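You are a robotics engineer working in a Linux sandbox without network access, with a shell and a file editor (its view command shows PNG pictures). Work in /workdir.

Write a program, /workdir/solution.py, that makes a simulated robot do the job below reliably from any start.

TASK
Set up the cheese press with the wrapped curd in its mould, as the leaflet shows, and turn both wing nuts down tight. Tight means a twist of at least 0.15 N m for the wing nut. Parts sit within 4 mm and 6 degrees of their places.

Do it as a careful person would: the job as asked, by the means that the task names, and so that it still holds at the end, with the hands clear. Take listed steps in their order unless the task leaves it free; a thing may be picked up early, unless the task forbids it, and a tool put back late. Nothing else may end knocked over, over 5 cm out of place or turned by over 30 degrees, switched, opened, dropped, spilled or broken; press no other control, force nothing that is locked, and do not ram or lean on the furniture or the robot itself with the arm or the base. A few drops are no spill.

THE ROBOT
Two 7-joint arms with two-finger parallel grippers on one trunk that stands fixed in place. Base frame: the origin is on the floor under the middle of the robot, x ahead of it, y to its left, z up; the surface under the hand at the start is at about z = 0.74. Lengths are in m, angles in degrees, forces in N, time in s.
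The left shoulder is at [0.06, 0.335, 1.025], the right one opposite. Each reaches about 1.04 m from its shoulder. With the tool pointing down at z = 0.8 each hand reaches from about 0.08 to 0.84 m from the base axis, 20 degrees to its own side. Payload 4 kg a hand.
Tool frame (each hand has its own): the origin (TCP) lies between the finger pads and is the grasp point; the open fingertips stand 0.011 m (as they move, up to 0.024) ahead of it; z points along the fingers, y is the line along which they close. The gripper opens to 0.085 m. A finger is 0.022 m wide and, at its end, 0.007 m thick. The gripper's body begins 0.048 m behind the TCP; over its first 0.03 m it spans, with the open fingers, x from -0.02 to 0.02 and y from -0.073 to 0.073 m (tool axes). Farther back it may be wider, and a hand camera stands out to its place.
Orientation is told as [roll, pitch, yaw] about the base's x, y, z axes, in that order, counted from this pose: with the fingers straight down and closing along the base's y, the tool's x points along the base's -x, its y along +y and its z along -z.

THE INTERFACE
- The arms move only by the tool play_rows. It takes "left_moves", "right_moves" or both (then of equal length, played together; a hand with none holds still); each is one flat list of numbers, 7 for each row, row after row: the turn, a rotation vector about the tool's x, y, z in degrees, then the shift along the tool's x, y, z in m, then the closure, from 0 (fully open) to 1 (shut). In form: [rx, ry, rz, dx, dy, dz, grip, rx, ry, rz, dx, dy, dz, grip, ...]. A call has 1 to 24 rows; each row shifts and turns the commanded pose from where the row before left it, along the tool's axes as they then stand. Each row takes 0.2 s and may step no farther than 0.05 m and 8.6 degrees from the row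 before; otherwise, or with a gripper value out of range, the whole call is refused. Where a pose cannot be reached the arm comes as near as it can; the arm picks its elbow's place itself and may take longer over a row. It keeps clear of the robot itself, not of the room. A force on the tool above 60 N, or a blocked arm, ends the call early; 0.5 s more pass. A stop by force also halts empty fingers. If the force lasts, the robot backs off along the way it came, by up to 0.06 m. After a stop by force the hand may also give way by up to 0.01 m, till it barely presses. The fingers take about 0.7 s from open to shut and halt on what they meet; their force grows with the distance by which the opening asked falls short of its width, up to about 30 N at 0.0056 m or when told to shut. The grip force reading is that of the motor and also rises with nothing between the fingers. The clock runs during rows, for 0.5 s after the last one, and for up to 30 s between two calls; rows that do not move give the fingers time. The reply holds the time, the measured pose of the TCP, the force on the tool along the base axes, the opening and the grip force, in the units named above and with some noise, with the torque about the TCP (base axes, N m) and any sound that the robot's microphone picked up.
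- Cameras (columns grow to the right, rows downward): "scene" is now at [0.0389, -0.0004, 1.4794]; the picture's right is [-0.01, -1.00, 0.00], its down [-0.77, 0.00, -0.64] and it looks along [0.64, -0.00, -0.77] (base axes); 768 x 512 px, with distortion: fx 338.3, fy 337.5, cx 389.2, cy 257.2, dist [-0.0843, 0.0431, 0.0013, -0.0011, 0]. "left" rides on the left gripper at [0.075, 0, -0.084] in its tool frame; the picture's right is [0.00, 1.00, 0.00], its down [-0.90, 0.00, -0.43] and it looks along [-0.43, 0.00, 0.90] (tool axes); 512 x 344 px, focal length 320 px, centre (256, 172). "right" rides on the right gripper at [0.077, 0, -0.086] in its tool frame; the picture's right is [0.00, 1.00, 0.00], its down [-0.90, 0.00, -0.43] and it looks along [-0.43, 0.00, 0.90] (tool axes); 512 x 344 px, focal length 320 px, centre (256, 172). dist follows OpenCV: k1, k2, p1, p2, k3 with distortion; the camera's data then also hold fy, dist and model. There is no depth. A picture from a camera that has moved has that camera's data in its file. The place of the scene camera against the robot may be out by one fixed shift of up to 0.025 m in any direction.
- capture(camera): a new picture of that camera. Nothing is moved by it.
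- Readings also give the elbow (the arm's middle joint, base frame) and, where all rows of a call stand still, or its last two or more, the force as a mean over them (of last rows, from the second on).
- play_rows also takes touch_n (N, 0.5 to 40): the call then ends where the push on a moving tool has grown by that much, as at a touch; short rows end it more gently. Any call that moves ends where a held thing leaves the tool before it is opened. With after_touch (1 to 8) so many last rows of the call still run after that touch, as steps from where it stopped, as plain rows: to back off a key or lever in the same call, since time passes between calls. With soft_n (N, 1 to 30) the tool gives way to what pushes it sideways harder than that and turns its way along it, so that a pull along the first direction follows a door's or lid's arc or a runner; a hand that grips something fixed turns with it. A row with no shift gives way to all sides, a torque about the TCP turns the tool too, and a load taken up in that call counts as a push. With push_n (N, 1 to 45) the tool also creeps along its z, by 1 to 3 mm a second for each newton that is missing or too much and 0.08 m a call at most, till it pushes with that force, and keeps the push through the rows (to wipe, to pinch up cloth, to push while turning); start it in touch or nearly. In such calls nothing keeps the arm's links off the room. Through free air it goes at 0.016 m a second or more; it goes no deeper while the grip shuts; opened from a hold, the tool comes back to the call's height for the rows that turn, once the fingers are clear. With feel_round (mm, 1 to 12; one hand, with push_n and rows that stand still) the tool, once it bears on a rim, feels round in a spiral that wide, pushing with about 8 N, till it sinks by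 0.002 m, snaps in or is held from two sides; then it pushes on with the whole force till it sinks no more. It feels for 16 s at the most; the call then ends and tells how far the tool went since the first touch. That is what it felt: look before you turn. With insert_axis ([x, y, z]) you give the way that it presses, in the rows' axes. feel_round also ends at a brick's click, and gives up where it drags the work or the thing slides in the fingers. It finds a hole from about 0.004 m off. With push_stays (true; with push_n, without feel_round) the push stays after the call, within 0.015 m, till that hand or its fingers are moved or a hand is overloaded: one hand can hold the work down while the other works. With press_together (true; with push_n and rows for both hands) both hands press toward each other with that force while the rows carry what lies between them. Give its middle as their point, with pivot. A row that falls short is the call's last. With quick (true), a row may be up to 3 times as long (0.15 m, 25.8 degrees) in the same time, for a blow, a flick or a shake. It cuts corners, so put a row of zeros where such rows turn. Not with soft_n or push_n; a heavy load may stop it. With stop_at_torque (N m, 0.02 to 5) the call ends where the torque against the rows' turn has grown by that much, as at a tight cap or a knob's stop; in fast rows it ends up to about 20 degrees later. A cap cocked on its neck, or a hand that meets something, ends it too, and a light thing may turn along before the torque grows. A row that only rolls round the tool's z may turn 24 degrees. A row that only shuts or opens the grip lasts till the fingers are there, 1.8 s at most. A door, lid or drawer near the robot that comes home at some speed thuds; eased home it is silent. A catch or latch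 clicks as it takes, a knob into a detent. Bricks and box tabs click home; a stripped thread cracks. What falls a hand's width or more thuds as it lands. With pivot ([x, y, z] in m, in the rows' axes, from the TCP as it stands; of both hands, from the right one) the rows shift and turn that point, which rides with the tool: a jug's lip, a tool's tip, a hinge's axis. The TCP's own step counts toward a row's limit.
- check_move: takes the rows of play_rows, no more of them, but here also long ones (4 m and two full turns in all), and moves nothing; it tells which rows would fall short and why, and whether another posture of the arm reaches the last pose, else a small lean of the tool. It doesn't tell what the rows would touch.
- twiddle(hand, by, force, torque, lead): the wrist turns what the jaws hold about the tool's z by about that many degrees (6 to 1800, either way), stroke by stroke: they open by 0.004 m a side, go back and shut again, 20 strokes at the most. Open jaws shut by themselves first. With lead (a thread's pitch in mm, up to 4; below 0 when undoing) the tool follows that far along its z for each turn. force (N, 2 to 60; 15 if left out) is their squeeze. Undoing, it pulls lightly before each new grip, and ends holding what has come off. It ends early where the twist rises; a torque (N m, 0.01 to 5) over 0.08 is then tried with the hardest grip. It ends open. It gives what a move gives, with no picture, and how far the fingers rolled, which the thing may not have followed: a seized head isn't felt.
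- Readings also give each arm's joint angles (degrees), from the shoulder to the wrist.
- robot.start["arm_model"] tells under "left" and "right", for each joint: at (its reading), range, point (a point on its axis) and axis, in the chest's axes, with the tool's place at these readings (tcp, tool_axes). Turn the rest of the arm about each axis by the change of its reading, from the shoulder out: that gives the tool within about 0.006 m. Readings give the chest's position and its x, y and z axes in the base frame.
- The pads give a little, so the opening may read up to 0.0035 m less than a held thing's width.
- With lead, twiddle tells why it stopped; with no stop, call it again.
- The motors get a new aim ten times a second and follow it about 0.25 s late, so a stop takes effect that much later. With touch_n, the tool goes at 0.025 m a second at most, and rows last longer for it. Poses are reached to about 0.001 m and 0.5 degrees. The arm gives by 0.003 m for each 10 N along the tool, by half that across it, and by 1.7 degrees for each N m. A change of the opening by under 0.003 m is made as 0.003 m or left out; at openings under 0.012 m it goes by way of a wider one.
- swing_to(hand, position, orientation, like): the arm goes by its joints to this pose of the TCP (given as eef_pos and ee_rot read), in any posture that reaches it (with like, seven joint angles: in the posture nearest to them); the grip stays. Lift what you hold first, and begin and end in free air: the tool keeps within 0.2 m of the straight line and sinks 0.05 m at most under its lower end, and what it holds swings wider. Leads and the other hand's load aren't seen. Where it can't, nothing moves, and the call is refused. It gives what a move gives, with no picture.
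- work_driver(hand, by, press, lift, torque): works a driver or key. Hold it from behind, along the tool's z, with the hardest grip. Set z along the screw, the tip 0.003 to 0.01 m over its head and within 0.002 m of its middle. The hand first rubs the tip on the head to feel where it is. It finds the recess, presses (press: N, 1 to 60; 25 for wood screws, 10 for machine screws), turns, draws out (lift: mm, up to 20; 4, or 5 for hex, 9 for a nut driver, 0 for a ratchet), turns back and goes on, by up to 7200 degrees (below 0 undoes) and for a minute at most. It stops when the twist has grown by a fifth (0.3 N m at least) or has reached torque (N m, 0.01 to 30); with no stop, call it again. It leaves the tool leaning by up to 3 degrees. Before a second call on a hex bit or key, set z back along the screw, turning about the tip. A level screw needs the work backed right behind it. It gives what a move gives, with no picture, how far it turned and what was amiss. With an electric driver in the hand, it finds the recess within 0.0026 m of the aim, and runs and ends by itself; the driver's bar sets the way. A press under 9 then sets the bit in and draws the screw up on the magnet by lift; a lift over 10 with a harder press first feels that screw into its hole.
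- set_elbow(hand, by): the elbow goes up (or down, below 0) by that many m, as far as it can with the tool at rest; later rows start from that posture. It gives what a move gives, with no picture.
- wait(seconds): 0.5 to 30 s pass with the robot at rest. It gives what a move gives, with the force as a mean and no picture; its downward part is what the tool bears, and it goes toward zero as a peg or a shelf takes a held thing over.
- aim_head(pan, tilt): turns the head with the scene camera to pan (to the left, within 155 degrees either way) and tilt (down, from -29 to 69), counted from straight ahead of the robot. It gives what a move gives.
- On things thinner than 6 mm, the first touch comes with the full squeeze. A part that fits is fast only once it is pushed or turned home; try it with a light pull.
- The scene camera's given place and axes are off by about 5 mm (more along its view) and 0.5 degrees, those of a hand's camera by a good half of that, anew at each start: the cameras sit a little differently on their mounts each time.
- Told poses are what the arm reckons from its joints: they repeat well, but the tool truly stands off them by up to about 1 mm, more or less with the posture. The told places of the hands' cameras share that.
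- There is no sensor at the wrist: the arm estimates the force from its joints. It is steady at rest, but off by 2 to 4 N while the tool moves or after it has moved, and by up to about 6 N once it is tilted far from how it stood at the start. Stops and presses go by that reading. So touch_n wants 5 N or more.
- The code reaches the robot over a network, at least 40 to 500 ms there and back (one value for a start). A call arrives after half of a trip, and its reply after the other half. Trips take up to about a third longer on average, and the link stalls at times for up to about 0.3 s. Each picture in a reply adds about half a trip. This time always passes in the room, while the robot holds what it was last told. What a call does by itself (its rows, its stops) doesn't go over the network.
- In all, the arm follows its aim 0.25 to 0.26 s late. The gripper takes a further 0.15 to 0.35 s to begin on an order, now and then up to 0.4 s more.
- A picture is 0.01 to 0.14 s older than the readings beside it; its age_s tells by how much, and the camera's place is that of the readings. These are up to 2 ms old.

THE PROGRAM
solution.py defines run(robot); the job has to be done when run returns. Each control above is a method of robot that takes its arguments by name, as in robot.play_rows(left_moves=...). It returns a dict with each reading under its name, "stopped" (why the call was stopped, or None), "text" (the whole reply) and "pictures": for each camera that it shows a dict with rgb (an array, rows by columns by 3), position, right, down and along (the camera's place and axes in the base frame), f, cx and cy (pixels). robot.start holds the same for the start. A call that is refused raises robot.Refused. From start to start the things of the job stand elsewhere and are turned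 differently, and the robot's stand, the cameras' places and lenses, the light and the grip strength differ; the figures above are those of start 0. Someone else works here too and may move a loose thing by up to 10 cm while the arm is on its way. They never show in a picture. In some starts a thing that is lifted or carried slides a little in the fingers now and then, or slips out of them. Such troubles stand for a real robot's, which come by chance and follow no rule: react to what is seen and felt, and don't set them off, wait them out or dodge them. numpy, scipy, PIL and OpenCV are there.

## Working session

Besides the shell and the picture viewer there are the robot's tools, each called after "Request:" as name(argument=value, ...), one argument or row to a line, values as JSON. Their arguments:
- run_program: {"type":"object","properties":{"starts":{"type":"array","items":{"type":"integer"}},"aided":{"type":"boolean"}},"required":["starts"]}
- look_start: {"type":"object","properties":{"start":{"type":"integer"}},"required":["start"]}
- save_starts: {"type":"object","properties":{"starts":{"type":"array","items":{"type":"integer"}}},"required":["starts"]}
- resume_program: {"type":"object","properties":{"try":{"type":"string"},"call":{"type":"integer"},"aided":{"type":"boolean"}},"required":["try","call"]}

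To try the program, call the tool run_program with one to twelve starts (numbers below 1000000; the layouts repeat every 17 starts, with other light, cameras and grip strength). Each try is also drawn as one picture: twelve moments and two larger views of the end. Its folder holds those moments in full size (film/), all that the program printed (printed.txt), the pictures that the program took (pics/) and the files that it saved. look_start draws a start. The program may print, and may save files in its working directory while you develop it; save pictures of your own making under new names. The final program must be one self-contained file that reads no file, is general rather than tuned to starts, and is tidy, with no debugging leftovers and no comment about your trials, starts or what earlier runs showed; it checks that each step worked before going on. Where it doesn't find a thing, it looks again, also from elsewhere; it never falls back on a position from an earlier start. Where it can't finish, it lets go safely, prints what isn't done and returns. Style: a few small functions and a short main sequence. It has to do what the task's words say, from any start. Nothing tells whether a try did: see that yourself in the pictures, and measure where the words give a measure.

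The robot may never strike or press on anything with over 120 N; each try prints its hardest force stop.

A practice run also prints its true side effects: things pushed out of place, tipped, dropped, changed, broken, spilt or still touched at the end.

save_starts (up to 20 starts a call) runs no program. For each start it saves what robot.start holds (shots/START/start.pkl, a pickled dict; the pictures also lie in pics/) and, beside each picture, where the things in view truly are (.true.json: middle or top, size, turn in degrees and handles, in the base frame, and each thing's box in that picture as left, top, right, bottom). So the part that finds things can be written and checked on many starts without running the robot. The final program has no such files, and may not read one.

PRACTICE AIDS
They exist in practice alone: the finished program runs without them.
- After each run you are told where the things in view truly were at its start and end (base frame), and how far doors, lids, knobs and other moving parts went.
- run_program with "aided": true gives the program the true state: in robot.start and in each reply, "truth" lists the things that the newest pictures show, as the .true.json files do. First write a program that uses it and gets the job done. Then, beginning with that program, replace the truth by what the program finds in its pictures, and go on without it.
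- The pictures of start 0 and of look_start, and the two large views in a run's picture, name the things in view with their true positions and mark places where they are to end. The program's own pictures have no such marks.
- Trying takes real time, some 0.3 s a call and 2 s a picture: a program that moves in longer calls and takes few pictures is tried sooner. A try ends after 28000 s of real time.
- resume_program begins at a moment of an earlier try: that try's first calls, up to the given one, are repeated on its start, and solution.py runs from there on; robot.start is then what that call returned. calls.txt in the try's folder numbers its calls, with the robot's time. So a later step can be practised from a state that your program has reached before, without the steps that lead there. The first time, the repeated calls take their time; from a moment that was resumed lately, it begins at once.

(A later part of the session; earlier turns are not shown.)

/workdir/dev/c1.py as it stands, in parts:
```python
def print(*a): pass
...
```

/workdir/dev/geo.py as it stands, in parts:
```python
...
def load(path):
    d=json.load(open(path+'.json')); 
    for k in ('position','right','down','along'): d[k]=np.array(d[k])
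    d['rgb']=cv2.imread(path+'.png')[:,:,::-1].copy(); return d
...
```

```bash
cd /workdir; cat src/c_vision.py src/d_search.py
```

```text
# ---------------------------------------------------------------- seeing

def slopes(image):
    return [cv2.Sobel(image, -1, *order, scale=1 / 8) for order in ((1, 0), (0, 1))]


class View:
    """A hand camera's picture, ready for fitting."""

    def __init__(self, picture, arm):
        self.arm, self.f, self.middle = arm, picture['f'], np.array([picture['cx'], picture['cy']]) - 0.5
        self.told = pose(picture['position'], np.transpose([picture[k] for k in ('right', 'down', 'along')]))
        self.pads, self.links = Body(pads(arm.width), 2, arm.T), Body(links(arm.width), 10, arm.T)
        red, green, blue = cv2.split(cv2.GaussianBlur(np.float32(picture['rgb']), (0, 0), 0.8) + 6)
        self.level = (red + green) / 2
        self.image = cv2.merge([self.level, 2 * (red - green), 2 * (green - blue)])
        self.slopes = slopes(self.image)
        self.faint = 0.01 + np.median(np.hypot(*map(length, self.slopes)) / self.level)
        self.hue = np.log(cv2.merge([red / green, green / blue]))
        self.hue -= np.median(self.hue[self.level > 0.5 * np.median(self.level)], 0)

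    @property
    def T(self):
        return self.told @ self.arm.lens

    def project(self, points):
        local = apply(inverse(self.T), points)
        return self.middle + self.f * local[..., :2] / np.maximum(local[..., 2:], 0.01)

    def ground(self, pixels, z):
        """Where the pixels' rays meet a level."""
        rays = np.c_[(pixels - self.middle) / self.f, np.ones(len(pixels))] @ self.T[:3, :3].T
        return self.T[:3, 3] + rays * (z - self.T[2, 3]) / rays[:, 2:]

    def steepness(self):
        """How steeply each pixel looks down: zero on the fingers and along the border."""
        rows, columns = self.level.shape
        pixels = np.mgrid[2:columns:4, 2:rows:4].T.reshape(-1, 2)
        points = self.ground(pixels, self.T[2, 3] - 0.3)
        weight = self.shows(points) * unit(self.T[:3, 3] - points)[:, 2] ** 4
        return cv2.resize(cv2.erode(np.float32(weight).reshape(rows // 4, -1), np.ones((3, 3))), (columns, rows))

    def shows(self, points, bodies=()):
        """Which of the points lie in the picture with nothing in front of them."""
        eye = self.T[:3, 3]
        seen = (np.abs(self.project(points) - self.middle) < self.middle - 3).all(1)
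        for body in {self.pads, self.links, *bodies}:
            seen[seen] = ~body.hides(points[seen], eye, (0.15 if body in bodies else -0.8) * MM)
        return seen

    def read(self, image, pixels):
        return cv2.remap(image, np.float32(pixels), None, cv2.INTER_CUBIC, borderMode=cv2.BORDER_REPLICATE)

    def edge_marks(self, body, others, offsets):
        """Looks across each visible edge point of the body for edges in the picture.

        Returns the points, how each moves its edge in the picture, and the edges found at the offsets."""
        points, directions = body.edges(self.T[:3, 3])
        seen = self.shows(points, [body, *others])
        points, directions = points[seen], directions[seen]
        pixels = self.project(points)
        along = self.project(points + 1e-4 * directions) - pixels
        across = unit(along)[:, ::-1] * (1, -1)
        rates = np.stack([((self.project(points + 1e-4 * e) - pixels) * across).sum(1) for e in (X, Y, Z)], 1) / 1e-4
        keep = length(along) > 0.35e-4 * length(rates)
        points, pixels, across, rates = points[keep], pixels[keep], across[keep], rates[keep]
        if not keep.any():
            return points, rates, np.zeros((0, len(offsets)), np.float32)
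        pixels = pixels[:, None] + offsets[:, None] * across[:, None]
        dx, dy, level = (self.read(image, pixels) for image in (*self.slopes, self.level))
        nx, ny = np.float32(across.T[:, :, None, None])
        rise, slant = length(dx * nx + dy * ny), length(dx * ny - dy * nx)
        peak = np.pad((rise[:, 1:-1] > rise[:, :-2]) & (rise[:, 1:-1] >= rise[:, 2:]), ((0, 0), (1, 1)))
        strength = (np.maximum(rise - 1.5 * slant, 0) / level) ** 2
        return points, rates, peak * strength / (strength + self.faint ** 2)


def freedom(shift, spin, axes=np.eye(3)):
    """The motions a fit may make: columns of one standard deviation, from millimetres and degrees."""
    spread = np.r_[MM * np.broadcast_to(shift, 3), np.broadcast_to(spin, 3)]
    return (np.kron(np.eye(2), axes) * spread)[:, spread > 0]


def twist_rates(points, rates, origin):
    return np.hstack([rates, np.radians(np.cross(points - origin, rates))])


def best_motion(rates, marks, offsets, start, scale, blur, search):
    """The motion that lays the model's edges on the marks: a random search, then weighted least squares."""
    motion = np.zeros(rates.shape[1])
    if search:
        table = cv2.GaussianBlur(marks, (0, 1), 2 * blur) * 5 * blur
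        table = np.minimum(table, 1)
        random, rows = np.random.default_rng(0), np.arange(len(rates))[::1 + len(rates) // 400]
        for spread in scale * np.array([1, 0.4, 0.15]):
            trials = motion + spread * random.normal(size=(1200, len(motion))) * (np.arange(1200) > 0)[:, None]
            cells = np.rint(2 * (trials @ rates[rows].T - offsets[0])).astype(int).clip(0, len(offsets) - 1)
            motion = trials[np.argmax(table[rows, cells].mean(1) - 0.004 * ((trials + start) ** 2).sum(1))]
    for width in blur * np.linspace(1.2, 0.8, 8):
        pull = marks * np.exp(-0.5 * ((offsets - (rates @ motion)[:, None]) / width) ** 2)
        weight = 0.2 / blur ** 2 * pull.sum(1) / (pull.sum(1) + 0.3)
        wanted = pull @ offsets / (pull.sum(1) + 1e-9)
        motion = np.linalg.solve(rates.T * weight @ rates + np.eye(len(motion)), rates.T @ (weight * wanted) - start)
    return motion


def fit(body, views, motions, others=(), arms=()):
    """Moves the body until its edges match the views. The cameras of the arms named are adjusted with it."""
    lens_motions = freedom([3, 3, 6], 0.4)
    total = np.zeros(motions.shape[1] + 6 * len(arms))
    targets = [(view, body) for view in views] + [(view, view.pads) for view in views if view.arm in arms]
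    size = max(view.f / length(view.T[:3, 3] - body.centre) for view in views)
    reach = size * (np.abs(motions[:3]).max() + np.radians(np.abs(motions[3:]).max()) * body.radius)
    for scale in (1, 0.4, 0.15, 0.05):
        count = int(4 * reach * scale + 8)
        offsets = np.arange(-count, count + 1, dtype=np.float32) / 2
        rates, marks = [], []
        for view, target in targets:
            points, rate, mark = view.edge_marks(target, others, offsets)
            own = twist_rates(points, rate, body.centre) @ motions * (target is body)
            lens = -twist_rates(points, rate, view.T[:3, 3]) @ np.kron(np.eye(2), view.T[:3, :3]) @ lens_motions
            rates.append(np.hstack([own] + [lens * (arm is view.arm) for arm in arms]))
            marks.append(mark)
        rates, marks = np.vstack(rates), np.vstack(marks)
        if len(marks) < 20:
            return 0.0
        motion = best_motion(rates, marks, offsets, total, scale, max(0.9, reach * scale / 8), scale > 0.1)
        total += motion
        twist, centre = motions @ motion[:motions.shape[1]], body.centre
        body.T = pose(centre + twist[:3]) @ turn(twist[3:]) @ pose(-centre) @ body.T
        for arm, change in zip(arms, motion[motions.shape[1]:].reshape(-1, 6) @ lens_motions.T):
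            arm.lens = arm.lens @ pose(change[:3]) @ turn(change[3:])
    return match(body, views, others)


def match(body, views, others=()):
    """The share of the body's visible edges that the views bear out."""
    offsets = np.arange(-4, 5, dtype=np.float32) / 2
    marks = np.vstack([view.edge_marks(body, others, offsets)[2] for view in views])
    return float((marks * np.exp(-0.5 * (offsets / 1.2) ** 2)).max(1).sum() / (len(marks) + 10))


def flat_maps(views, x, y, z):
    """Edges (as doubled angles) and hues that the views agree on for a level grid of points."""
    total = np.zeros((len(y), len(x), 5), np.float32)
    for view in views:
        pixels = view.middle + [(a, b) for a in (-50, 50) for b in (-50, 50)]
        cells = (view.ground(pixels, z)[:, :2] - (x[0], y[0])) / (x[1] - x[0])
        warp = cv2.getPerspectiveTransform(np.float32(pixels), np.float32(cells))
        image, hue, weight = (cv2.warpPerspective(layer, warp, (len(x), len(y)))
                              for layer in (view.image, view.hue, view.steepness()))
        dx, dy = slopes(image)
        xx, yy, xy = (np.einsum('ijk,ijk->ij', a, b) for a, b in ((dx, dx), (dy, dy), (dx, dy)))
        scale = weight / (xx + yy + (2.5 * view.faint * image[..., 0]) ** 2 + 1e-6)
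        total += cv2.merge([(yy - xx) * scale, -2 * xy * scale, hue[..., 0] * weight, hue[..., 1] * weight, weight])
    total /= total[..., 4:] + 0.01
    return total[..., :2], total[..., 2:4]


def top_edges(body):
    """The edges that a body shows from above at the height where most of them lie, as complex numbers."""
    eye = body.centre + 2 * Z
    points, directions = body.edges(eye)
    seen = ~body.hides(points, eye, 0.15 * MM) & (np.abs(directions[:, 2]) < 0.7)
    height = np.sort(points[seen, 2])[seen.sum() // 2]
    seen &= np.abs(points[:, 2] - height) < 0.007
    return points[seen, :2] @ [1, 1j], unit(directions[seen, :2]) @ [1, 1j], height


def scan(kind, axes, yaws, views, corners, floor):
    """Yields likely poses of a part that rests with these axes on a floor, each with its score."""
    body = Body(SOLIDS[kind], 1, pose(axes=axes))
    body.T[2, 3] = floor - body.points()[:, 2].min()
    places, directions, height = top_edges(body)
    cell = 1.5 * MM
    x, y = (np.arange(a, b, cell) for a, b in np.transpose(corners))
    edges, hues = flat_maps(views, x, y, height)
    tint = np.exp(-0.5 * (((hues - HUES[kind][0]) / HUES[kind][1]) ** 2).sum(2), dtype=np.float32)
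    half = int(np.abs(places).max() / cell) + 2
    best, best_yaw = 0 * tint, 0 * tint
    for yaw in yaws:
        spin = np.exp(1j * np.radians(yaw))
        cells = half + np.int32(np.rint(np.c_[(places * spin).real, (places * spin).imag] / cell))
        outline = np.zeros((2 * half + 1,) * 2, np.complex64)
        np.add.at(outline, (cells[:, 1], cells[:, 0]), (directions * spin) ** 2 / len(places))
        face = cv2.fillConvexPoly(np.zeros(outline.shape), cv2.convexHull(cells), 1)
        along, diagonal, share = (cv2.filter2D(layer, -1, stencil, borderType=cv2.BORDER_CONSTANT) for layer, stencil in (
            (edges[..., 0], outline.real), (edges[..., 1], outline.imag), (tint, face / face.sum())))
        score = (along + diagonal) * (0.05 + share)
        best_yaw[score > best], best = yaw, np.maximum(best, score)
    for i, j in zip(*np.nonzero((best == cv2.dilate(best, np.ones((15, 15)))) & (best > 0.2 * best.max()))):
        yield best[i, j], pose([x[j], y[i], 0]) @ turn(best_yaw[i, j] * Z) @ body.T
```

```bash
cd /workdir; cat dev/base.py dev/lib.py dev/t2.py dev/t15.py
```

```text
import numpy as np, cv2, pickle, time
from scipy.spatial.transform import Rotation as Rot

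DOWN = np.diag([-1.0, 1.0, -1.0])
def rotv(v): return Rot.from_rotvec(np.asarray(v, float), degrees=True).as_matrix()
def unit(v): v = np.asarray(v, float); return v / np.linalg.norm(v)
def rpy(r): return Rot.from_euler('xyz', r, degrees=True).as_matrix() @ DOWN
def to_rpy(R): return Rot.from_matrix(R @ DOWN.T).as_euler('xyz', degrees=True)
CAM = np.array([0.076, 0, -0.085]); CAMTILT = 25.5

class Arm:
    def __init__(s, robot, name):
        s.robot, s.name = robot, name; s.kin = Kin(robot.start, name) if 'arm_model' in robot.start else Kin(MODEL, name)
        s.take(robot.start); s.p, s.R = s.mp.copy(), s.mR.copy(); s.grip = float(np.clip(1 - s.width / 0.085, 0, 1))
        if s.grip < 0.01: s.grip = 0.0
    def take(s, r):
        n = s.name
        s.last = r
        s.mp = np.array(r[n + '_eef_pos']); s.mR = rpy(r[n + '_ee_rot'])
        s.force = np.array(r[n + '_contact_force']); s.width = r[n + '_gripper_width']; s.q = np.array(r[n + '_joint angles'])
        s.torque = np.array(r[n + '_torque'])
    def rows(s, p, R, step=0.045, turn=8.0, grip=None, p0=None, R0=None):
        p0 = s.p if p0 is None else p0; R0 = s.R if R0 is None else R0
        rv = Rot.from_matrix(R0.T @ R).as_rotvec(degrees=True)
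        n = max(1, int(np.ceil(max(np.linalg.norm(p - p0) / step, np.linalg.norm(rv) / turn))))
        out = []
        for i in range(n):
            Ri = R0 @ rotv(rv * i / n)
            out.append([*(rv / n), *(Ri.T @ (p - p0) / n), s.grip if grip is None else grip])
        return out
    def play(s, rows, **kw):
        for i in range(0, len(rows), 24):
            part = rows[i:i + 24]
            r = s.robot.play_rows(**{s.name + '_moves': [float(x) for row in part for x in row]}, **kw)
            s.take(r); s.grip = part[-1][6]
            if r['stopped'] or kw.get('push_n') or kw.get('soft_n'):
                s.p, s.R = s.mp.copy(), s.mR.copy()
                if r['stopped']: return r
            else:
                for row in part:
                    s.p = s.p + s.R @ np.array(row[3:6]); s.R = s.R @ rotv(row[:3])
        return r
    def go(s, p, R=None, step=0.045, turn=8.0, grip=None, hold=0, **kw):
        R = s.R if R is None else R
        rows = s.rows(np.asarray(p, float), R, step, turn, grip)
        rows += [[0] * 6 + [rows[-1][6]]] * hold
        return s.play(rows, **kw)
    def to(s, p, R=None, tol=0.0004, **kw):
        R = s.R if R is None else R; p = np.asarray(p, float)
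        for k in range(3):
            s.p, s.R = s.mp.copy(), s.mR.copy()
            r = s.go(p, R, **kw)
            if r['stopped'] or (np.linalg.norm(s.mp - p) < tol and Rot.from_matrix(s.mR.T @ R).magnitude() < 0.005): break
        return r
    def fly(s, p, R, grip=None, step=0.045):
        p = np.asarray(p, float); p0, R0 = s.mp.copy(), s.mR.copy(); s.p, s.R = p0, R0
        ax = np.cross(R0[:, 2], R[:, 2]); ang = np.degrees(np.arctan2(np.linalg.norm(ax), R0[:, 2] @ R[:, 2]))
        lean = ax / (np.linalg.norm(ax) + 1e-12) * ang
        roll = Rot.from_matrix((rotv(lean) @ R0).T @ R).as_rotvec(degrees=True)[2]
        q, e = s.kin.ik(p, R, s.q); sg = 1 if s.name == 'left' else -1
        roll += 360 * round((sg * (q[6] - s.q[6]) - roll) / 360)
        n = int(max(np.linalg.norm(p - p0) / step, np.hypot(ang, roll) / 8)) + 1
        rows = []; pose = lambda k: rotv(lean * k / n) @ R0 @ rotv([0, 0, roll * k / n])
        for k in range(n):
            rows.append([*Rot.from_matrix(pose(k).T @ pose(k + 1)).as_rotvec(degrees=True), *(pose(k).T @ (p - p0) / n), s.grip if grip is None else grip])
        print('   fly', np.round(q), round(e, 4), round(roll))
        return s.play(rows)
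    def jaw(s, w):
        return s.play([[0] * 6 + [float(np.clip(1 - w / 0.085, 0, 1))]])
    def swing(s, p, R, like=None):
        kw = {} if like is None else {'like': [float(x) for x in like]}
        r = s.robot.swing_to(hand=s.name, position=[float(x) for x in p], orientation=[float(x) for x in to_rpy(R)], **kw)
        s.take(r); s.p, s.R = np.array(p, float), R
        return r
    def snap(s):
        return s.robot.capture(camera=s.name)['pictures'][s.name]
    def show(s, tag=''):
        print(tag, s.name, 'p', s.mp, 'err', np.round((s.mp - s.p) * 1000, 1), 'rot', np.round(to_rpy(s.mR), 1), 'F', s.force, 'T', s.torque, 'w', s.width, 'gf', s.last[s.name + '_gripper_force'], 'q', s.q, 'stop', str(s.last['stopped'])[:110], 't', s.last['clock'])

def tool(yaw=0, pitch=0, roll=0):
    return rotv([0, 0, yaw]) @ rotv([0, pitch, 0]) @ rotv([roll, 0, 0]) @ DOWN
def view_pose(target, dist, R):
    along = R @ np.array([-0.43, 0, 0.903])
    return np.asarray(target) - along * dist - R @ CAM
def truth(r, name):
    return [t for t in r['truth'] if t['name'] == name]
def tip(w): return 0.011 + np.sqrt(0.0575**2 - (w / 2 - 0.0055)**2) - 0.044
def tr(robot, name, i=0):
    r = robot.capture(camera='scene'); return truth(r, name)[i]
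class Kin:
    def __init__(s, start, name):
        m = start['arm_model'][name]
        s.at = np.array(m['at']); s.lo, s.hi = np.array(m['range']).T
        C = np.array(start['chest axes']).T; o = np.array(start['chest position'])
        s.pt = np.array(m['point']) @ C.T + o; s.ax = np.array(m['axis']) @ C.T
        s.ax /= np.linalg.norm(s.ax, axis=1)[:, None]
        s.tcp = C @ m['tcp'] + o; s.R0 = C @ np.array(m['tool_axes']).T
    def fk(s, q):
        R, t = np.eye(3), np.zeros(3); pts, axs = [], []
        Q = Rot.from_rotvec(s.ax * (q - s.at)[:, None], degrees=True).as_matrix()
        for i in range(7):
            pts.append(R @ s.pt[i] + t); axs.append(R @ s.ax[i])
            t = t + R @ (s.pt[i] - Q[i] @ s.pt[i]); R = R @ Q[i]
        return R @ s.tcp + t, R @ s.R0, np.array(pts), np.array(axs)
    def ik(s, p, R, q0, q3=-40):
        q = np.array(q0, float)
        for it in range(80):
            pp, RR, pts, axs = s.fk(q)
            e = np.r_[p - pp, 0.3 * Rot.from_matrix(R @ RR.T).as_rotvec(), 0.05 * np.radians(q3 - q[2])]
            if np.linalg.norm(e) < 1e-4: break
            J = np.vstack([np.cross(axs, pp - pts).T, 0.3 * axs.T, 0.05 * np.eye(7)[2]])
            dq = np.degrees(np.linalg.solve(J.T @ J + 1e-4 * np.eye(7), J.T @ e))
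            q = q + dq * min(1, 20 / np.abs(dq).max())
            q[3] = max(q[3], 5)
        q[6] = (q[6] + 180) % 360 - 180
        return q, np.linalg.norm(e[:6])

np.set_printoptions(precision=4, suppress=True, linewidth=200)
up = np.array([0, 0, 1.0])
def trs(robot, name, i=0):
    t = tr(robot, name, i); print('   TRUE', name, t['centre'], t['yaw'], t['tilt'], t['foot_top_z']); return t
MODEL = {'arm_model': {'left': {'at': [-4.42, 16.14, -37.02, 87.66, 9.82, 79.45, 146.66], 'range': [[-175.0, 175.0], [-126.0, 126.0], [-175.0, 175.0], [2.0, 145.0], [-175.0, 175.0], [-117.0, 117.0], [-175.0, 175.0]], 'point': [[0.06, 0.33, -0.1284], [0.0596, 0.3354, 0.0], [0.1174, 0.3462, 0.2021], [0.1724, 0.3454, 0.4052], [0.3404, 0.2275, 0.3683], [0.4273, 0.1701, 0.349], [0.4274, 0.17, 0.1815]], 'axis': [[0.0, 0.0, -1.0], [-0.077, 0.997, 0.0], [0.2771, 0.0214, 0.9606], [0.5152, 0.8406, -0.1674], [0.8217, -0.5399, -0.1825], [0.5492, 0.8357, 0.0003], [0.0006, -0.0001, -1.0]], 'slides': [False, False, False, False, False, False, False], 'tcp': [0.4275, 0.1699, 0.0395], 'tool_axes': [[-1.0, -0.0005, -0.0006], [-0.0005, 1.0, -0.0001], [0.0006, -0.0001, -1.0]]}, 'right': {'at': [-38.36, 39.21, -68.66, 81.88, 36.37, 83.22, 150.04], 'range': [[-175.0, 175.0], [-126.0, 126.0], [-175.0, 175.0], [2.0, 145.0], [-175.0, 175.0], [-117.0, 117.0], [-175.0, 175.0]], 'point': [[0.06, -0.33, -0.1284], [0.0567, -0.3342, 0.0], [0.157, -0.4217, 0.163], [0.2591, -0.4996, 0.3298], [0.4364, -0.3919, 0.3089], [0.5275, -0.3394, 0.2964], [0.5274, -0.3393, 0.1289]], 'axis': [[0.0, 0.0, 1.0], [0.6206, 0.7841, 0.0], [-0.4957, 0.3923, -0.7749], [-0.3401, 0.7333, 0.5888], [-0.8612, -0.4944, 0.1183], [-0.4979, 0.8672, -0.0001], [0.0002, 0.0003, 1.0]], 'slides': [False, False, False, False, False, False, False], 'tcp':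 [0.5274, -0.3393, -0.0131], 'tool_axes': [[-1.0, 0.0017, 0.0001], [0.0017, 1.0, -0.0003], [-0.0002, -0.0003, -1.0]]}}, 'chest axes': [[1.0, -0.0004, 0.0], [0.0004, 1.0, 0.0], [0.0, 0.0, 1.0]], 'chest position': [-0.0, 0.0, 1.0248]}
import json, pickle, sys, time, glob, os, types
SRC = ''.join(open(f).read() for f in sorted(glob.glob('/workdir/src/[a-f]_*.py')))
exec(compile(SRC, 'src', 'exec'))
np.set_printoptions(precision=4, suppress=True, linewidth=200)
def fake(name='right'): return types.SimpleNamespace(name=name, lens=np.eye(4), T=np.eye(4), width=0.085)
def cam_in_tool(x=0.077, z=-0.086):
    s = np.radians(25.5); return pose([x, 0, z], np.transpose([[0, 1, 0], [-np.cos(s), 0, -np.sin(s)], [-np.sin(s), 0, np.cos(s)]]))
def mkview(pic, arm, T=None, w=0.085):
    told = pose(pic['position'], np.transpose([pic[k] for k in ('right', 'down', 'along')]))
    arm.T = told @ inverse(pickle.load(open('/workdir/data/mount0.pkl','rb'))[arm.name]) if T is None else T; arm.width = w
    v = View(pic, arm); v.rgb = pic['rgb']; return v
def loadview(path, arm, w=0.085):
    d = json.load(open(path + '.json')); d['rgb'] = cv2.imread(path + '.png')[:, :, ::-1].copy()
    v = mkview(d, arm, w=w); v.name = os.path.basename(path); return v
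def overlay(v, bodies, others=(), crop=None, sc=3, size=None):
    im = cv2.resize(v.rgb[:, :, ::-1], None, fx=sc, fy=sc, interpolation=cv2.INTER_CUBIC)
    for b in bodies:
        offs = np.arange(-4, 5, dtype=np.float32) / 2
        P, _, m = v.edge_marks(b, [o for o in [*others, *bodies] if o is not b], offs)
        s = (m * np.exp(-0.5 * (offs / 1.2) ** 2)).max(1) if len(m) else []
        for p, k in zip(v.project(P), s): cv2.circle(im, tuple(int(x) for x in np.rint(((p + 0.5) * sc - 0.5) * 4)), 4, (255, 255, 0) if k > 0.4 else (0, 0, 255), -1, cv2.LINE_AA, 2)
    if crop is not None:
        c = v.project(crop.centre); r = size or 1.15 * crop.radius * v.f / length(v.T[:3, 3] - crop.centre)
        M = np.float32([[1, 0, (r - c[0]) * sc], [0, 1, (r - c[1]) * sc]]); im = cv2.warpAffine(im, M, (int(2 * r * sc),) * 2)
    return im
def sheet(ims, cols, cell=None, out='/workdir/pics/m.png', labels=None):
    if cell: ims = [cv2.resize(i, (cell, int(cell * i.shape[0] / i.shape[1])), interpolation=cv2.INTER_AREA) for i in ims]
    for i, l in zip(ims, labels or []): cv2.putText(i, l, (3, 14), 0, 0.45, (255, 255, 255), 1)
    while len(ims) % cols: ims.append(np.zeros_like(ims[0]))
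    cv2.imwrite(out, np.vstack([np.hstack(ims[i:i + cols]) for i in range(0, len(ims), cols)]))
def survey_data(i):
    D = pickle.load(open(f'/workdir/data/survey_{i}.pkl', 'rb')); arms = {n: fake(n) for n in ('left', 'right')}
    views = [mkview(e['pic'], arms[e['arm']], pose(e['p'], e['R']), e['w']) for e in D['log']]
    T = []
    for e in D['log']:
        for t in e['truth']:
            if not any(t['name'] == u['name'] and length(np.subtract(t['centre'], u['centre'])) < 0.005 for u in T): T.append(t)
    for t in T: t['kind'] = t['name'].split()[-1]
    return arms, views, T, D['start']
class Group:
    def __init__(s, bodies): s.bodies = bodies; s.T = np.eye(4); s.centre = np.mean([b.centre for b in bodies], 0); s.radius = 0.1
    def edges(s, eye):
        E = [b.edges(eye) for b in s.bodies]; return np.vstack([e[0] for e in E]), np.vstack([e[1] for e in E])
    def hides(s, p, eye, skin): return np.any([b.hides(p, eye, skin) for b in s.bodies], 0)
def true_body(t, step=3):
    return Body(SOLIDS[t['kind']], step, pose([*t['centre'][:2], t['foot_top_z'][0]]) @ turn(t['yaw'] * Z))
def nopads(views):
    for v in views: v.pads.edges = lambda eye: (np.zeros((1,3)), np.array([X]))
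def survey_cal(i, which=None):
    arms, views, T, s = survey_data(i); LL = pickle.load(open('/workdir/data/lenses.pkl', 'rb'))
    for n, a in arms.items(): a.lens = LL[(i, n, which) if which else (i, n)]
    return arms, views, T, s
def nut_pose(t, roll=0):
    return pose(t['centre']) @ turn(t['yaw'] * Z) @ turn(t['tilt'] * X) @ turn(roll * Z) @ pose([0, 0, -0.0115])
exec(open('/workdir/dev/lib.py').read())
def padcal(arm, views):
    # fit pads as a body, then turn the found motion into a lens change
    v = views[0]; T0 = v.pads.T
    for k in range(2):
        marks = []
        dummy = Body([box(0,1,0,1,0,1)], 2, v.pads.T @ pose([0,0,-0.3]) @ pose([0.076,0,0.1]))
        dummy.T = v.pads.T @ pose([0,0,0.0]); dummy.edges = lambda eye: (np.zeros((1,3)), np.array([X]))
        fit(dummy, views, freedom([6 if k == 0 else 1, 0, 0], 0), arms=[arm])
    return np.mean([match(v.pads, [v]) for v in views])
if __name__ == '__main__':
  R = []
  for i in range(17):
    arms, views, T, _ = survey_data(i)
    for a in arms.values():
        s = padcal(a, [v for v in views if v.arm is a][:3]); R.append(np.r_[a.lens[:3, 3] * 1000, turn_of(a.lens), s])
        print(i, a.name, np.round(R[-1], 2))
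  print(np.mean(R, 0), np.std(R, 0))
exec(open('/workdir/dev/lib.py').read())
HUES = dict(board=((-.06,-.05),(.06,.12)), base=((.11,.05),(.08,.25)), bar=((.06,-.05),(.08,.2)), dish=((-.18,-.24),(.08,.1)), mould=((-.19,-.26),(.08,.1)), curd=((-.15,-.1),(.06,.09)),
  follower=((-.04,.02),(.06,.1)), block=((-.6,-.05),(.2,.2)), nut=((.08,1.4),(.15,.6)))
YA = dict(board=np.arange(0,180,1.5), base=range(0,180,3), bar=range(0,180,3), nut=range(0,360,15))
for i in map(int, sys.argv[1:]):
    arms, views, T, _ = survey_cal(i,'pad'); out=[]; t0=time.time()
    for kind in HUES:
        axes = turn(90*X)[:3,:3] if kind=='nut' else np.eye(3)
        floors = dict(board=[.74], bar=[.759], base=[.749]).get(kind, [.74,.749])
        C = sorted([c for f in floors for c in scan(kind, axes, YA.get(kind,[0]), views, [(0.2,-0.6),(0.9,0.6)], f)], key=lambda c:-c[0])
        tt = [np.array(t['centre']) for t in T if t['kind']==kind]
        d = lambda c, t: length((Body(SOLIDS[kind],20,c[1]).centre-t)[:2]) < 0.015
        C = C[:40]
        good = [max([c[0] for c in C if d(c,t)]+[0]) for t in tt]; bad = max([c[0] for c in C if not any(d(c,t) for t in tt)]+[0])
        out.append(f"{kind} {'/'.join('%.2f'%g for g in good)}|{bad:.2f}{'!' if bad>min(good) else ''}")
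    print(i, ' '.join(out), round(time.time()-t0), flush=True)
```

View /workdir/start0/pics/000_scene.png

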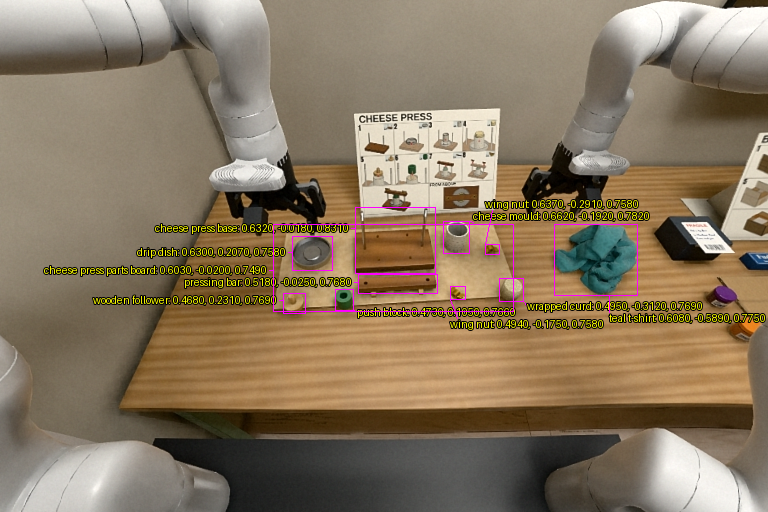

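```bash
cd /workdir; cat dev/c1.py dev/e13.py dev/e11.py dev/e8.py dev/e7.py; ls runs | tail -5; python - <<'E'
import pickle
D=pickle.load(open('data/survey_7.pkl','rb'))
print(D['log'][0].keys())
for t in D['log'][1]['truth'][:4]: print(t)
print(D['start'].keys())
E
```

```text
def print(*a): pass
def run(robot):
    log = []
    arms = {n: Arm(robot, n) for n in ('left', 'right')}
    for n, sg in (('right', -1), ('left', 1)):
        A = arms[n]; A.fly([0.52, sg * 0.40, 1.03], tool(sg * 90)); A.fly([0.52, sg * 0.40, 1.03], tool(180))
    for n, sg in (('right', -1), ('left', 1)):
        A = arms[n]
        for y, lean in ((0.34, 7), (0.34, 25), (0.17, 25), (0.17, 7), (0, 7), (0, 25)):
            R = tool(180) @ rotv([0, lean, 0])
            A.fly(np.array([0.52, sg * y, 1.32]) + R[:, 2] * 0.3095, R)
            r = robot.capture(camera=n); pic = r['pictures'][n]
            log.append(dict(arm=n, pic=pic, truth=r['truth'], p=A.mp, R=A.mR, w=A.width, q=A.q))
        A.fly([0.52, sg * 0.40, 1.03], tool(180))
    pickle.dump(dict(log=log, start={k: v for k, v in robot.start.items() if k != 'pictures'}), open('survey.pkl', 'wb'))
def see(robot, p):
    T = robot.capture(camera='right')['truth']
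    ts = [t for t in T if t['name'] == 'wing nut']
    t = min(ts, key=lambda t: np.linalg.norm(np.array(t['centre']) - p))
    o = {k['name'].split()[-1]: (k['centre'], k['yaw'], k['tilt']) for k in T if k['name'] in ('cheese press base', 'pressing bar', 'push block')}
    return t, o
def extra(A):
    x = [l for l in A.last['text'].split('\n') if not any(k in l for k in ('_eef', '_ee_', '_contact', '_torque:', '_gripper', '_joint', '_elbow', 'chest', 'head pan', 'clock', 'allow', 'mean force'))]
    if x: print('      ', x)
def brief(A, tag, to):
    t, o = to; y = to_rpy(A.mR)[2]
    print(tag, 'yaw', round(y, 1), 'lag', round((t['yaw'] - y + 90) % 180 - 90), 'F', A.force, 'Tz', A.torque[2], 'w', A.width, t['centre'], t['foot_top_z'][0], o); extra(A)

def twist(A, n=8):
    T = []
    for i in range(n): A.take(A.robot.wait(seconds=0.5)); T.append(A.torque[2])
    print('     Tz', np.array(T), 'mean %.3f' % np.mean(T))
def run(robot):
    L, A = Arm(robot, 'left'), Arm(robot, 'right'); A.grip = 1.0
    rod = np.array([0.347, -0.071, 0.9105])
    twist(A)
    for k in range(6):
        A.play([[0, 0, 5, 0, 0, 0, 1]] * 2); brief(A, 'turn', see(robot, rod)); twist(A)
    A.jaw(0.052); twist(A)
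    A.fly(A.mp, tool(-95)); twist(A); A.jaw(0); brief(A, 'shut', see(robot, rod)); twist(A)
    for k in range(9):
        A.play([[0, 0, 5, 0, 0, 0, 1]] * 2); t = see(robot, rod); brief(A, 'turn', t); twist(A)
        if abs(t[1]['base'][1] + 88) > 3: break
    A.jaw(0.052); twist(A)
    rod = np.array([0.341, 0.085, 0.9105])
    A.to(A.mp * [1, 1, 0] + 0.96 * up); A.fly(rod + 0.05 * up, tool(-120))
    t, o = see(robot, rod); yaw = (t['yaw'] + 125) % 180 - 125
    rod[:2] = t['centre'][:2]
    A.fly(rod + 0.05 * up, tool(yaw)); A.to(rod, tool(yaw)); twist(A)
    A.take(robot.twiddle(hand='right', by=120, force=30, lead=1.25, torque=0.2)); brief(A, 'twiddle', see(robot, rod)); print(A.last['text'])
def near(robot, p, say=False):
    ts = truth(robot.capture(camera='right'), 'wing nut') or truth(robot.capture(camera='scene'), 'wing nut')
    t = min(ts, key=lambda t: np.linalg.norm(np.array(t['centre']) - p))
    if say: print('   TRUE nut', t['centre'], t['yaw'], t['tilt'], t['foot_top_z'])
    return t
def extra(A):
    x = [l for l in A.last['text'].split('\n') if not any(k in l for k in ('_eef', '_ee_', '_contact', '_torque:', '_gripper', '_joint', '_elbow', 'chest', 'head pan', 'clock', 'allow', 'mean force'))]
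    if x: print('      ', x)
def brief(A, tag, t=None): print(tag, 'z', A.mp[2], 'yaw', round(to_rpy(A.mR)[2], 1), 'F', A.force, 'T', A.torque, 'w', A.width, 'q3,7', A.q[2], A.q[6], '' if t is None else (t['centre'], t['yaw'], t['foot_top_z'])); extra(A)
def run(robot):
    L, A = Arm(robot, 'left'), Arm(robot, 'right')
    A.go(A.mp + 0.06 * up)
    n = np.array([0.492, -0.177, 0.758]); yaw = 42
    a = np.radians(yaw - 90); z = np.array([np.cos(a), np.sin(a), 0])
    R = tool(yaw + 90); g = n + z * 0.010
    A.fly([g[0], g[1], 0.96], R, grip=1 - 0.052 / 0.085)
    A.to([g[0], g[1], 0.7497 + tip(0.040)], tol=0.0003); A.show('at')
    A.jaw(0.03); A.show('grip'); A.snap()
    A.go(A.p + 0.08 * up)
    spot = np.array([0.58, -0.12, 0.85])
    A.fly(spot, tool(-90)); A.go(spot, rotv([75, 0, 0]) @ tool(-90))
    A.go([spot[0], spot[1], 0.80]); A.go([spot[0], spot[1], 0.765], touch_n=5); A.show('down')
    A.jaw(0.056); A.go(A.p + 0.09 * up - 0.02 * A.R[:, 2]); A.go(A.p, tool(-90)); t = near(robot, spot, True)
    n = np.array(t['centre']); R = tool(t['yaw'] % 180 - 180)
    A.fly([n[0], n[1], 0.83], R, grip=1 - 0.03 / 0.085)
    A.to([n[0], n[1], 0.754 + tip(0.018)], R); A.snap(); A.jaw(0); A.show('grip')
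    A.go([n[0], n[1], 0.96]); A.snap()
    rod = np.array([0.3455, 0.0795, 0.904]); R = tool(-30)
    A.fly([rod[0], rod[1], 0.96], R); A.to([rod[0], rod[1], 0.942], R, tol=0.0003); A.show('over'); near(robot, rod, True)
    A.go([rod[0], rod[1], 0.92], touch_n=5); A.show('touch'); near(robot, rod, True)
    for k in range(2):
        A.play([[0, 0, 18, 0, 0, 0, 1]] * 5, push_n=5); brief(A, 'turn', near(robot, rod))
    for s in range(14):
        A.jaw(0.052); t = near(robot, rod); zt = t['foot_top_z'][0]
        if zt < 0.8835: break
        yaw = (t['yaw'] + 120) % 180 - 120
        p = np.array([t['centre'][0], t['centre'][1], zt + 0.029])
        A.go(p); A.play([[0, 0, -(yaw - to_rpy(A.mR)[2]) % 360 / 8 - 45, 0, 0, 0, A.grip]] * 8 if 0 else [[0, 0, -22.5, 0, 0, 0, A.grip]] * 8)
        A.to(p); A.jaw(0)
        A.play([[0, 0, 22.5, 0, 0, 0.00125 / 16, 1]] * 8); brief(A, 'stroke', near(robot, rod))
    trs(robot, 'pressing bar'); trs(robot, 'cheese press base')
def near(robot, p):
    ts = truth(robot.capture(camera='right'), 'wing nut')
    t = min(ts, key=lambda t: np.linalg.norm(np.array(t['centre']) - p)); print('   TRUE nut', t['centre'], t['yaw'], t['tilt'], t['foot_top_z']); return t
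def extra(A): print('      ', [l for l in A.last['text'].split('\n') if not any(k in l for k in ('_eef', '_ee_', '_contact', '_torque:', '_gripper', '_joint', '_elbow', 'chest', 'head pan', 'clock', 'allow'))])
def run(robot):
    L, A = Arm(robot, 'left'), Arm(robot, 'right')
    rod = np.array([0.3505, -0.076, 0.914])
    A.jaw(0.052); op = A.grip
    A.fly(rod, tool(-30 - 30)); A.show('x')
    A.fly(rod, tool(-120 + 0)); A.show('x')
    A.play([[0, 0, -22.5, 0, 0, 0, op]] * 8); A.show('start')
    for k in range(16):
        A.jaw(0.0); z0 = A.mp[2]; T0 = A.torque[2]
        r = A.play([[0, 0, 15, 0, 0, 0.00125 / 24, 1]] * 12, stop_at_torque=0.2); A.show('stroke %d T0 %.2f' % (k, T0)); extra(A)
        if k % 2 or r['stopped']: near(robot, rod)
        if r['stopped']: break
        A.jaw(0.052)
        A.play([[0, 0, -22.5, 0, 0, 0, op]] * 8)
    A.take(robot.wait(seconds=1)); A.show('wait'); extra(A)
    for k in range(6):
        A.play([[0, 0, 3, 0, 0, 0, 1]] * 2); A.show('more'); near(robot, rod)
    trs(robot, 'pressing bar'); trs(robot, 'cheese press base')
def near(robot, p):
    ts = truth(robot.capture(camera='scene'), 'wing nut') + truth(robot.capture(camera='right'), 'wing nut')
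    t = min(ts, key=lambda t: np.linalg.norm(np.array(t['centre']) - p)); print('   TRUE nut', t['centre'], t['yaw'], t['tilt'], t['foot_top_z']); return t
def extra(A): print('      ', [l for l in A.last['text'].split('\n') if not any(k in l for k in ('_eef', '_ee_', '_contact', '_torque:', '_gripper', '_joint', '_elbow', 'chest', 'head pan', 'clock'))])
def run(robot):
    L, A = Arm(robot, 'left'), Arm(robot, 'right')
    n = np.array([0.581, -0.108, 0.76])
    R = tool(158 - 180)
    A.fly([n[0], n[1], 0.83], R, grip=1 - 0.03 / 0.085)
    A.to([n[0], n[1], 0.752 + tip(0.018)], R); A.snap(); A.jaw(0); A.show('grip')
    A.go([n[0], n[1], 0.945]); near(robot, n)
    rod = np.array([0.3507, -0.074, 0.904]); R = tool(0)
    A.fly([rod[0], rod[1], 0.945], R); A.to([rod[0], rod[1], 0.94], R, tol=0.0003); A.show('over'); near(robot, rod)
    A.go([rod[0], rod[1], 0.92], touch_n=5); A.show('touch'); extra(A); near(robot, rod)
    for k in range(3):
        A.play([[0, 0, 20, 0, 0, 0, 1]] * 5, push_n=5); A.show('turn'); extra(A)
    near(robot, rod); trs(robot, 'cheese press base')
    A.jaw(0.05); near(robot, rod)
    A.play([[0, 0, -22.5, 0, 0, 0, A.grip]] * 8); A.jaw(0); A.show('regrip'); near(robot, rod)
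    A.take(robot.twiddle(hand='right', by=720, force=20, lead=1.25, torque=0.2)); A.show('twiddle'); extra(A); near(robot, rod); trs(robot, 'cheese press base')
020_start9
021_start13
021_start14
021_start15
021_start16
dict_keys(['arm', 'pic', 'truth', 'p', 'R', 'w', 'q'])
{'name': 'cheese press base', 'centre': [0.656, -0.022, 0.83], 'size': [0.21, 0.13, 0.164], 'yaw': 172.0, 'tilt': 1, 'foot_top_z': [0.746, 0.913]}
{'name': 'drip dish', 'centre': [0.65, 0.233, 0.758], 'size': [0.108, 0.108, 0.018], 'yaw': -94.0, 'tilt': 0, 'foot_top_z': [0.749, 0.767]}
{'name': 'cheese mould', 'centre': [0.662, 0.099, 0.782], 'size': [0.059, 0.059, 0.066], 'yaw': 98.0, 'tilt': 0, 'foot_top_z': [0.749, 0.815]}
{'name': 'wrapped curd', 'centre': [0.653, -0.294, 0.769], 'size': [0.049, 0.049, 0.04], 'yaw': -27.0, 'tilt': 0, 'foot_top_z': [0.749, 0.789]}
dict_keys(['stopped', 'text', 'clock', 'left_eef_pos', 'left_ee_rot', 'left_contact_force', 'left_torque', 'left_gripper_width', 'left_gripper_force', 'left_joint angles', 'left_elbow', 'right_eef_pos', 'right_ee_rot', 'right_contact_force', 'right_torque', 'right_gripper_width', 'right_gripper_force', 'right_joint angles', 'right_elbow', 'chest position', 'chest axes', 'head pan, tilt', 'truth', 'arm_model'])
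```

```bash
cd /workdir; ls runs; ls runs/016* runs/016*/film | head -50
```

```text
002_start7
003_start0
004_start0
005_start0
006_start0
007_start0
008_start0
009_start0
010_start0
011_start0
012_start0
013_start0
014_start0
015_start0
016_start0
017_start0
019_start0
020_start1
020_start10
020_start11
020_start12
020_start2
020_start3
020_start4
020_start5
020_start6
020_start7
020_start8
020_start9
021_start13
021_start14
021_start15
021_start16
runs/016_start0:
calls.txt
film
film.png
pics
printed.txt
solution.py

runs/016_start0/film:
00_509s.png
01_537s.png
02_565s.png
03_596s.png
04_630s.png
05_664s.png
06_688s.png
07_724s.png
08_763s.png
09_804s.png
10_848s.png
11_855s.png
```

View /workdir/runs/016_start0/film.png

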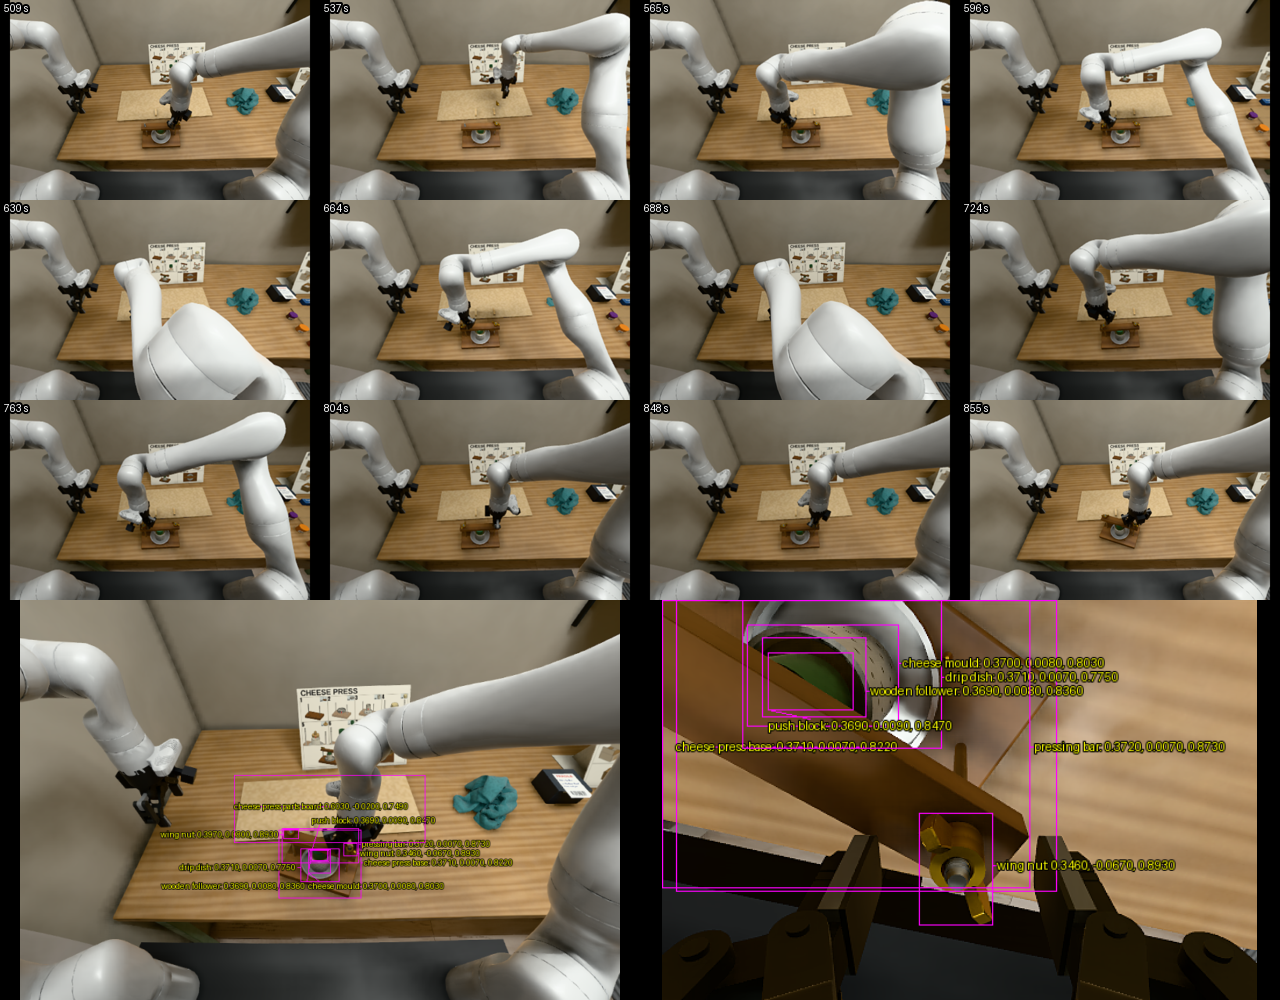

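```bash
cd /workdir; python - <<'E'
import pickle, numpy as np
for i in range(17):
    D=pickle.load(open(f'data/survey_{i}.pkl','rb'))
    T=[]
    for e in D['log']:
        for t in e['truth']:
            if not any(t['name']==u['name'] and np.linalg.norm(np.subtract(t['centre'],u['centre']))<0.002 for u in T): T.append(t)
    s=''
    for k in ('base','dish','mould','curd','follower','block','nut'):
        for t in T:
            if t['name'].split()[-1]==k: s+=f" {k[:3]}({t['centre'][0]:.2f},{t['centre'][1]:.2f},t{t['tilt']})"
    print(i,s, set(tuple(t['size']) for t in T if 'curd' in t['name']))
E
cat runs/017_start0/printed.txt | tail -25; cat runs/017_start0/calls.txt | tail -5
```

```text
0  bas(0.63,-0.02,t0) dis(0.63,0.21,t0) mou(0.66,-0.19,t0) cur(0.49,-0.31,t0) fol(0.47,0.23,t0) blo(0.47,0.10,t0) nut(0.49,-0.17,t90) nut(0.64,-0.29,t90) {(0.049, 0.049, 0.04)}
1  bas(0.65,0.10,t0) dis(0.71,0.36,t0) mou(0.66,-0.08,t0) cur(0.72,-0.18,t0) fol(0.52,0.37,t0) blo(0.49,0.28,t0) nut(0.43,-0.17,t90) nut(0.53,-0.18,t90) {(0.049, 0.049, 0.04)}
2  bas(0.70,-0.00,t0) dis(0.69,0.23,t0) mou(0.71,-0.19,t0) cur(0.65,-0.28,t0) fol(0.55,0.32,t18) blo(0.54,0.15,t0) nut(0.42,-0.05,t90) nut(0.50,-0.28,t90) {(0.049, 0.049, 0.04)}
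3  bas(0.63,0.00,t0) dis(0.70,0.24,t0) mou(0.70,-0.17,t0) cur(0.67,-0.30,t0) fol(0.50,0.32,t19) blo(0.49,0.16,t0) nut(0.45,-0.10,t0) nut(0.56,-0.27,t90) {(0.049, 0.049, 0.04)}
4  bas(0.69,-0.10,t0) dis(0.66,0.20,t0) mou(0.72,-0.28,t0) cur(0.54,-0.39,t0) fol(0.53,0.14,t0) blo(0.53,0.06,t0) nut(0.48,-0.16,t90) nut(0.76,-0.38,t90) {(0.049, 0.049, 0.04)}
5  bas(0.63,-0.07,t0) dis(0.70,0.19,t0) mou(0.69,-0.29,t0) cur(0.60,-0.27,t0) fol(0.53,0.17,t0) blo(0.48,0.07,t0) nut(0.49,-0.23,t90) nut(0.46,-0.32,t89) {(0.049, 0.049, 0.04)}
6  bas(0.63,0.03,t0) dis(0.66,0.29,t0) mou(0.73,-0.19,t0) cur(0.63,-0.25,t0) fol(0.49,0.31,t0) blo(0.48,0.21,t0) nut(0.56,-0.13,t90) nut(0.55,-0.27,t90) {(0.049, 0.049, 0.04)}
7  bas(0.66,-0.02,t1) dis(0.65,0.23,t0) mou(0.66,0.10,t0) cur(0.65,-0.29,t0) fol(0.54,0.28,t0) blo(0.47,0.28,t22) nut(0.47,-0.12,t90) nut(0.49,-0.29,t88) {(0.049, 0.049, 0.04)}
8  bas(0.65,0.06,t0) dis(0.64,0.28,t0) mou(0.73,-0.16,t0) cur(0.49,-0.24,t0) fol(0.48,0.31,t0) blo(0.51,0.22,t0) nut(0.46,-0.09,t133) nut(0.73,-0.27,t90) {(0.049, 0.049, 0.04)}
9  bas(0.64,-0.04,t0) dis(0.65,0.24,t0) mou(0.65,-0.20,t0) cur(0.68,-0.34,t0) fol(0.53,0.12,t0) blo(0.47,0.26,t24) nut(0.46,-0.07,t90) nut(0.58,-0.25,t90) {(0.049, 0.049, 0.04)}
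10  bas(0.63,0.02,t0) dis(0.67,0.23,t0) mou(0.75,-0.18,t15) cur(0.59,-0.20,t0) fol(0.52,0.27,t0) blo(0.51,0.15,t0) nut(0.45,-0.07,t90) nut(0.48,-0.28,t90) {(0.049, 0.049, 0.04)}
11  bas(0.69,-0.04,t0) dis(0.73,0.23,t0) mou(0.80,-0.22,t15) cur(0.53,-0.31,t0) fol(0.56,0.25,t0) blo(0.54,0.13,t0) nut(0.53,-0.21,t90) nut(0.64,-0.19,t90) {(0.049, 0.049, 0.04)}
12  bas(0.68,0.06,t0) dis(0.66,0.28,t0) mou(0.69,-0.18,t0) cur(0.64,-0.35,t19) fol(0.47,0.23,t17) blo(0.53,0.11,t0) nut(0.42,-0.18,t90) nut(0.53,-0.32,t90) {(0.049, 0.049, 0.04)}
13  bas(0.70,0.11,t0) dis(0.71,0.43,t8) mou(0.74,-0.05,t0) cur(0.63,-0.20,t25) fol(0.57,0.37,t0) blo(0.55,0.28,t0) nut(0.50,-0.06,t90) nut(0.57,-0.15,t90) {(0.049, 0.049, 0.04)}
14  bas(0.71,-0.03,t0) dis(0.73,0.26,t0) mou(0.73,-0.19,t0) cur(0.64,-0.27,t0) fol(0.58,0.28,t22) blo(0.51,0.13,t22) nut(0.49,-0.14,t90) nut(0.76,-0.29,t90) {(0.049, 0.049, 0.04)}
15  bas(0.72,-0.05,t0) dis(0.73,0.21,t0) mou(0.78,-0.24,t0) cur(0.62,-0.34,t0) fol(0.52,0.21,t17) blo(0.61,0.19,t0) nut(0.55,-0.19,t90) nut(0.52,-0.30,t90) {(0.049, 0.049, 0.04)}
16  bas(0.69,0.01,t0) dis(0.70,0.29,t0) mou(0.81,-0.20,t12) cur(0.68,-0.24,t0) fol(0.60,0.30,t0) blo(0.55,0.19,t0) nut(0.63,-0.18,t90) nut(0.76,-0.28,t90) {(0.049, 0.049, 0.04)}
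clock: 1046.9
left_eef_pos: [0.3995, 0.3484, 1.0003]
left_ee_rot: [0.3, 0.0, 92.1]
left_contact_force: [-0.8, -2.6, 1.1]
left_mean force: [-0.77, -2.68, 1.01]
left_torque: [0.51, -0.44, -0.17]
left_gripper_width: 0.0851
left_gripper_force: 0.1
left_joint angles: [-27.0, 9.4, -27.3, 106.4, 4.6, 65.7, 85.9]
left_elbow: [0.116, 0.3651, 1.4401]
right_eef_pos: [0.3777, 0.0848, 0.9112]
right_ee_rot: [0.0, 0.2, -83.9]
right_contact_force: [0.1, -0.7, 1.1]
right_mean force: [0.24, -0.56, 1.07]
right_torque: [0.2, -0.12, -0.05]
right_gripper_width: 0.0281
right_gripper_force: 0.0
right_joint angles: [33.5, 39.9, -33.2, 81.6, 22.7, 65.1, 26.0]
right_elbow: [0.2861, -0.188, 1.3499]
chest position: [-0.0, 0.0, 1.0248]
chest axes: [[1.0, 0.0, 0.0], [0.0, 1.0, 0.0], [0.0, 0.0, 1.0]]
head pan, tilt: [-0.3, 50.4]
fingers rolled: 22.0
strokes: 2
stopped: the twist at the wrist rose to the torque asked for
784 1031.2 s wait
785 1032.5 s wait
786 1033.7 s wait
787 1046.9 s twiddle
788 1047.2 s capture
```

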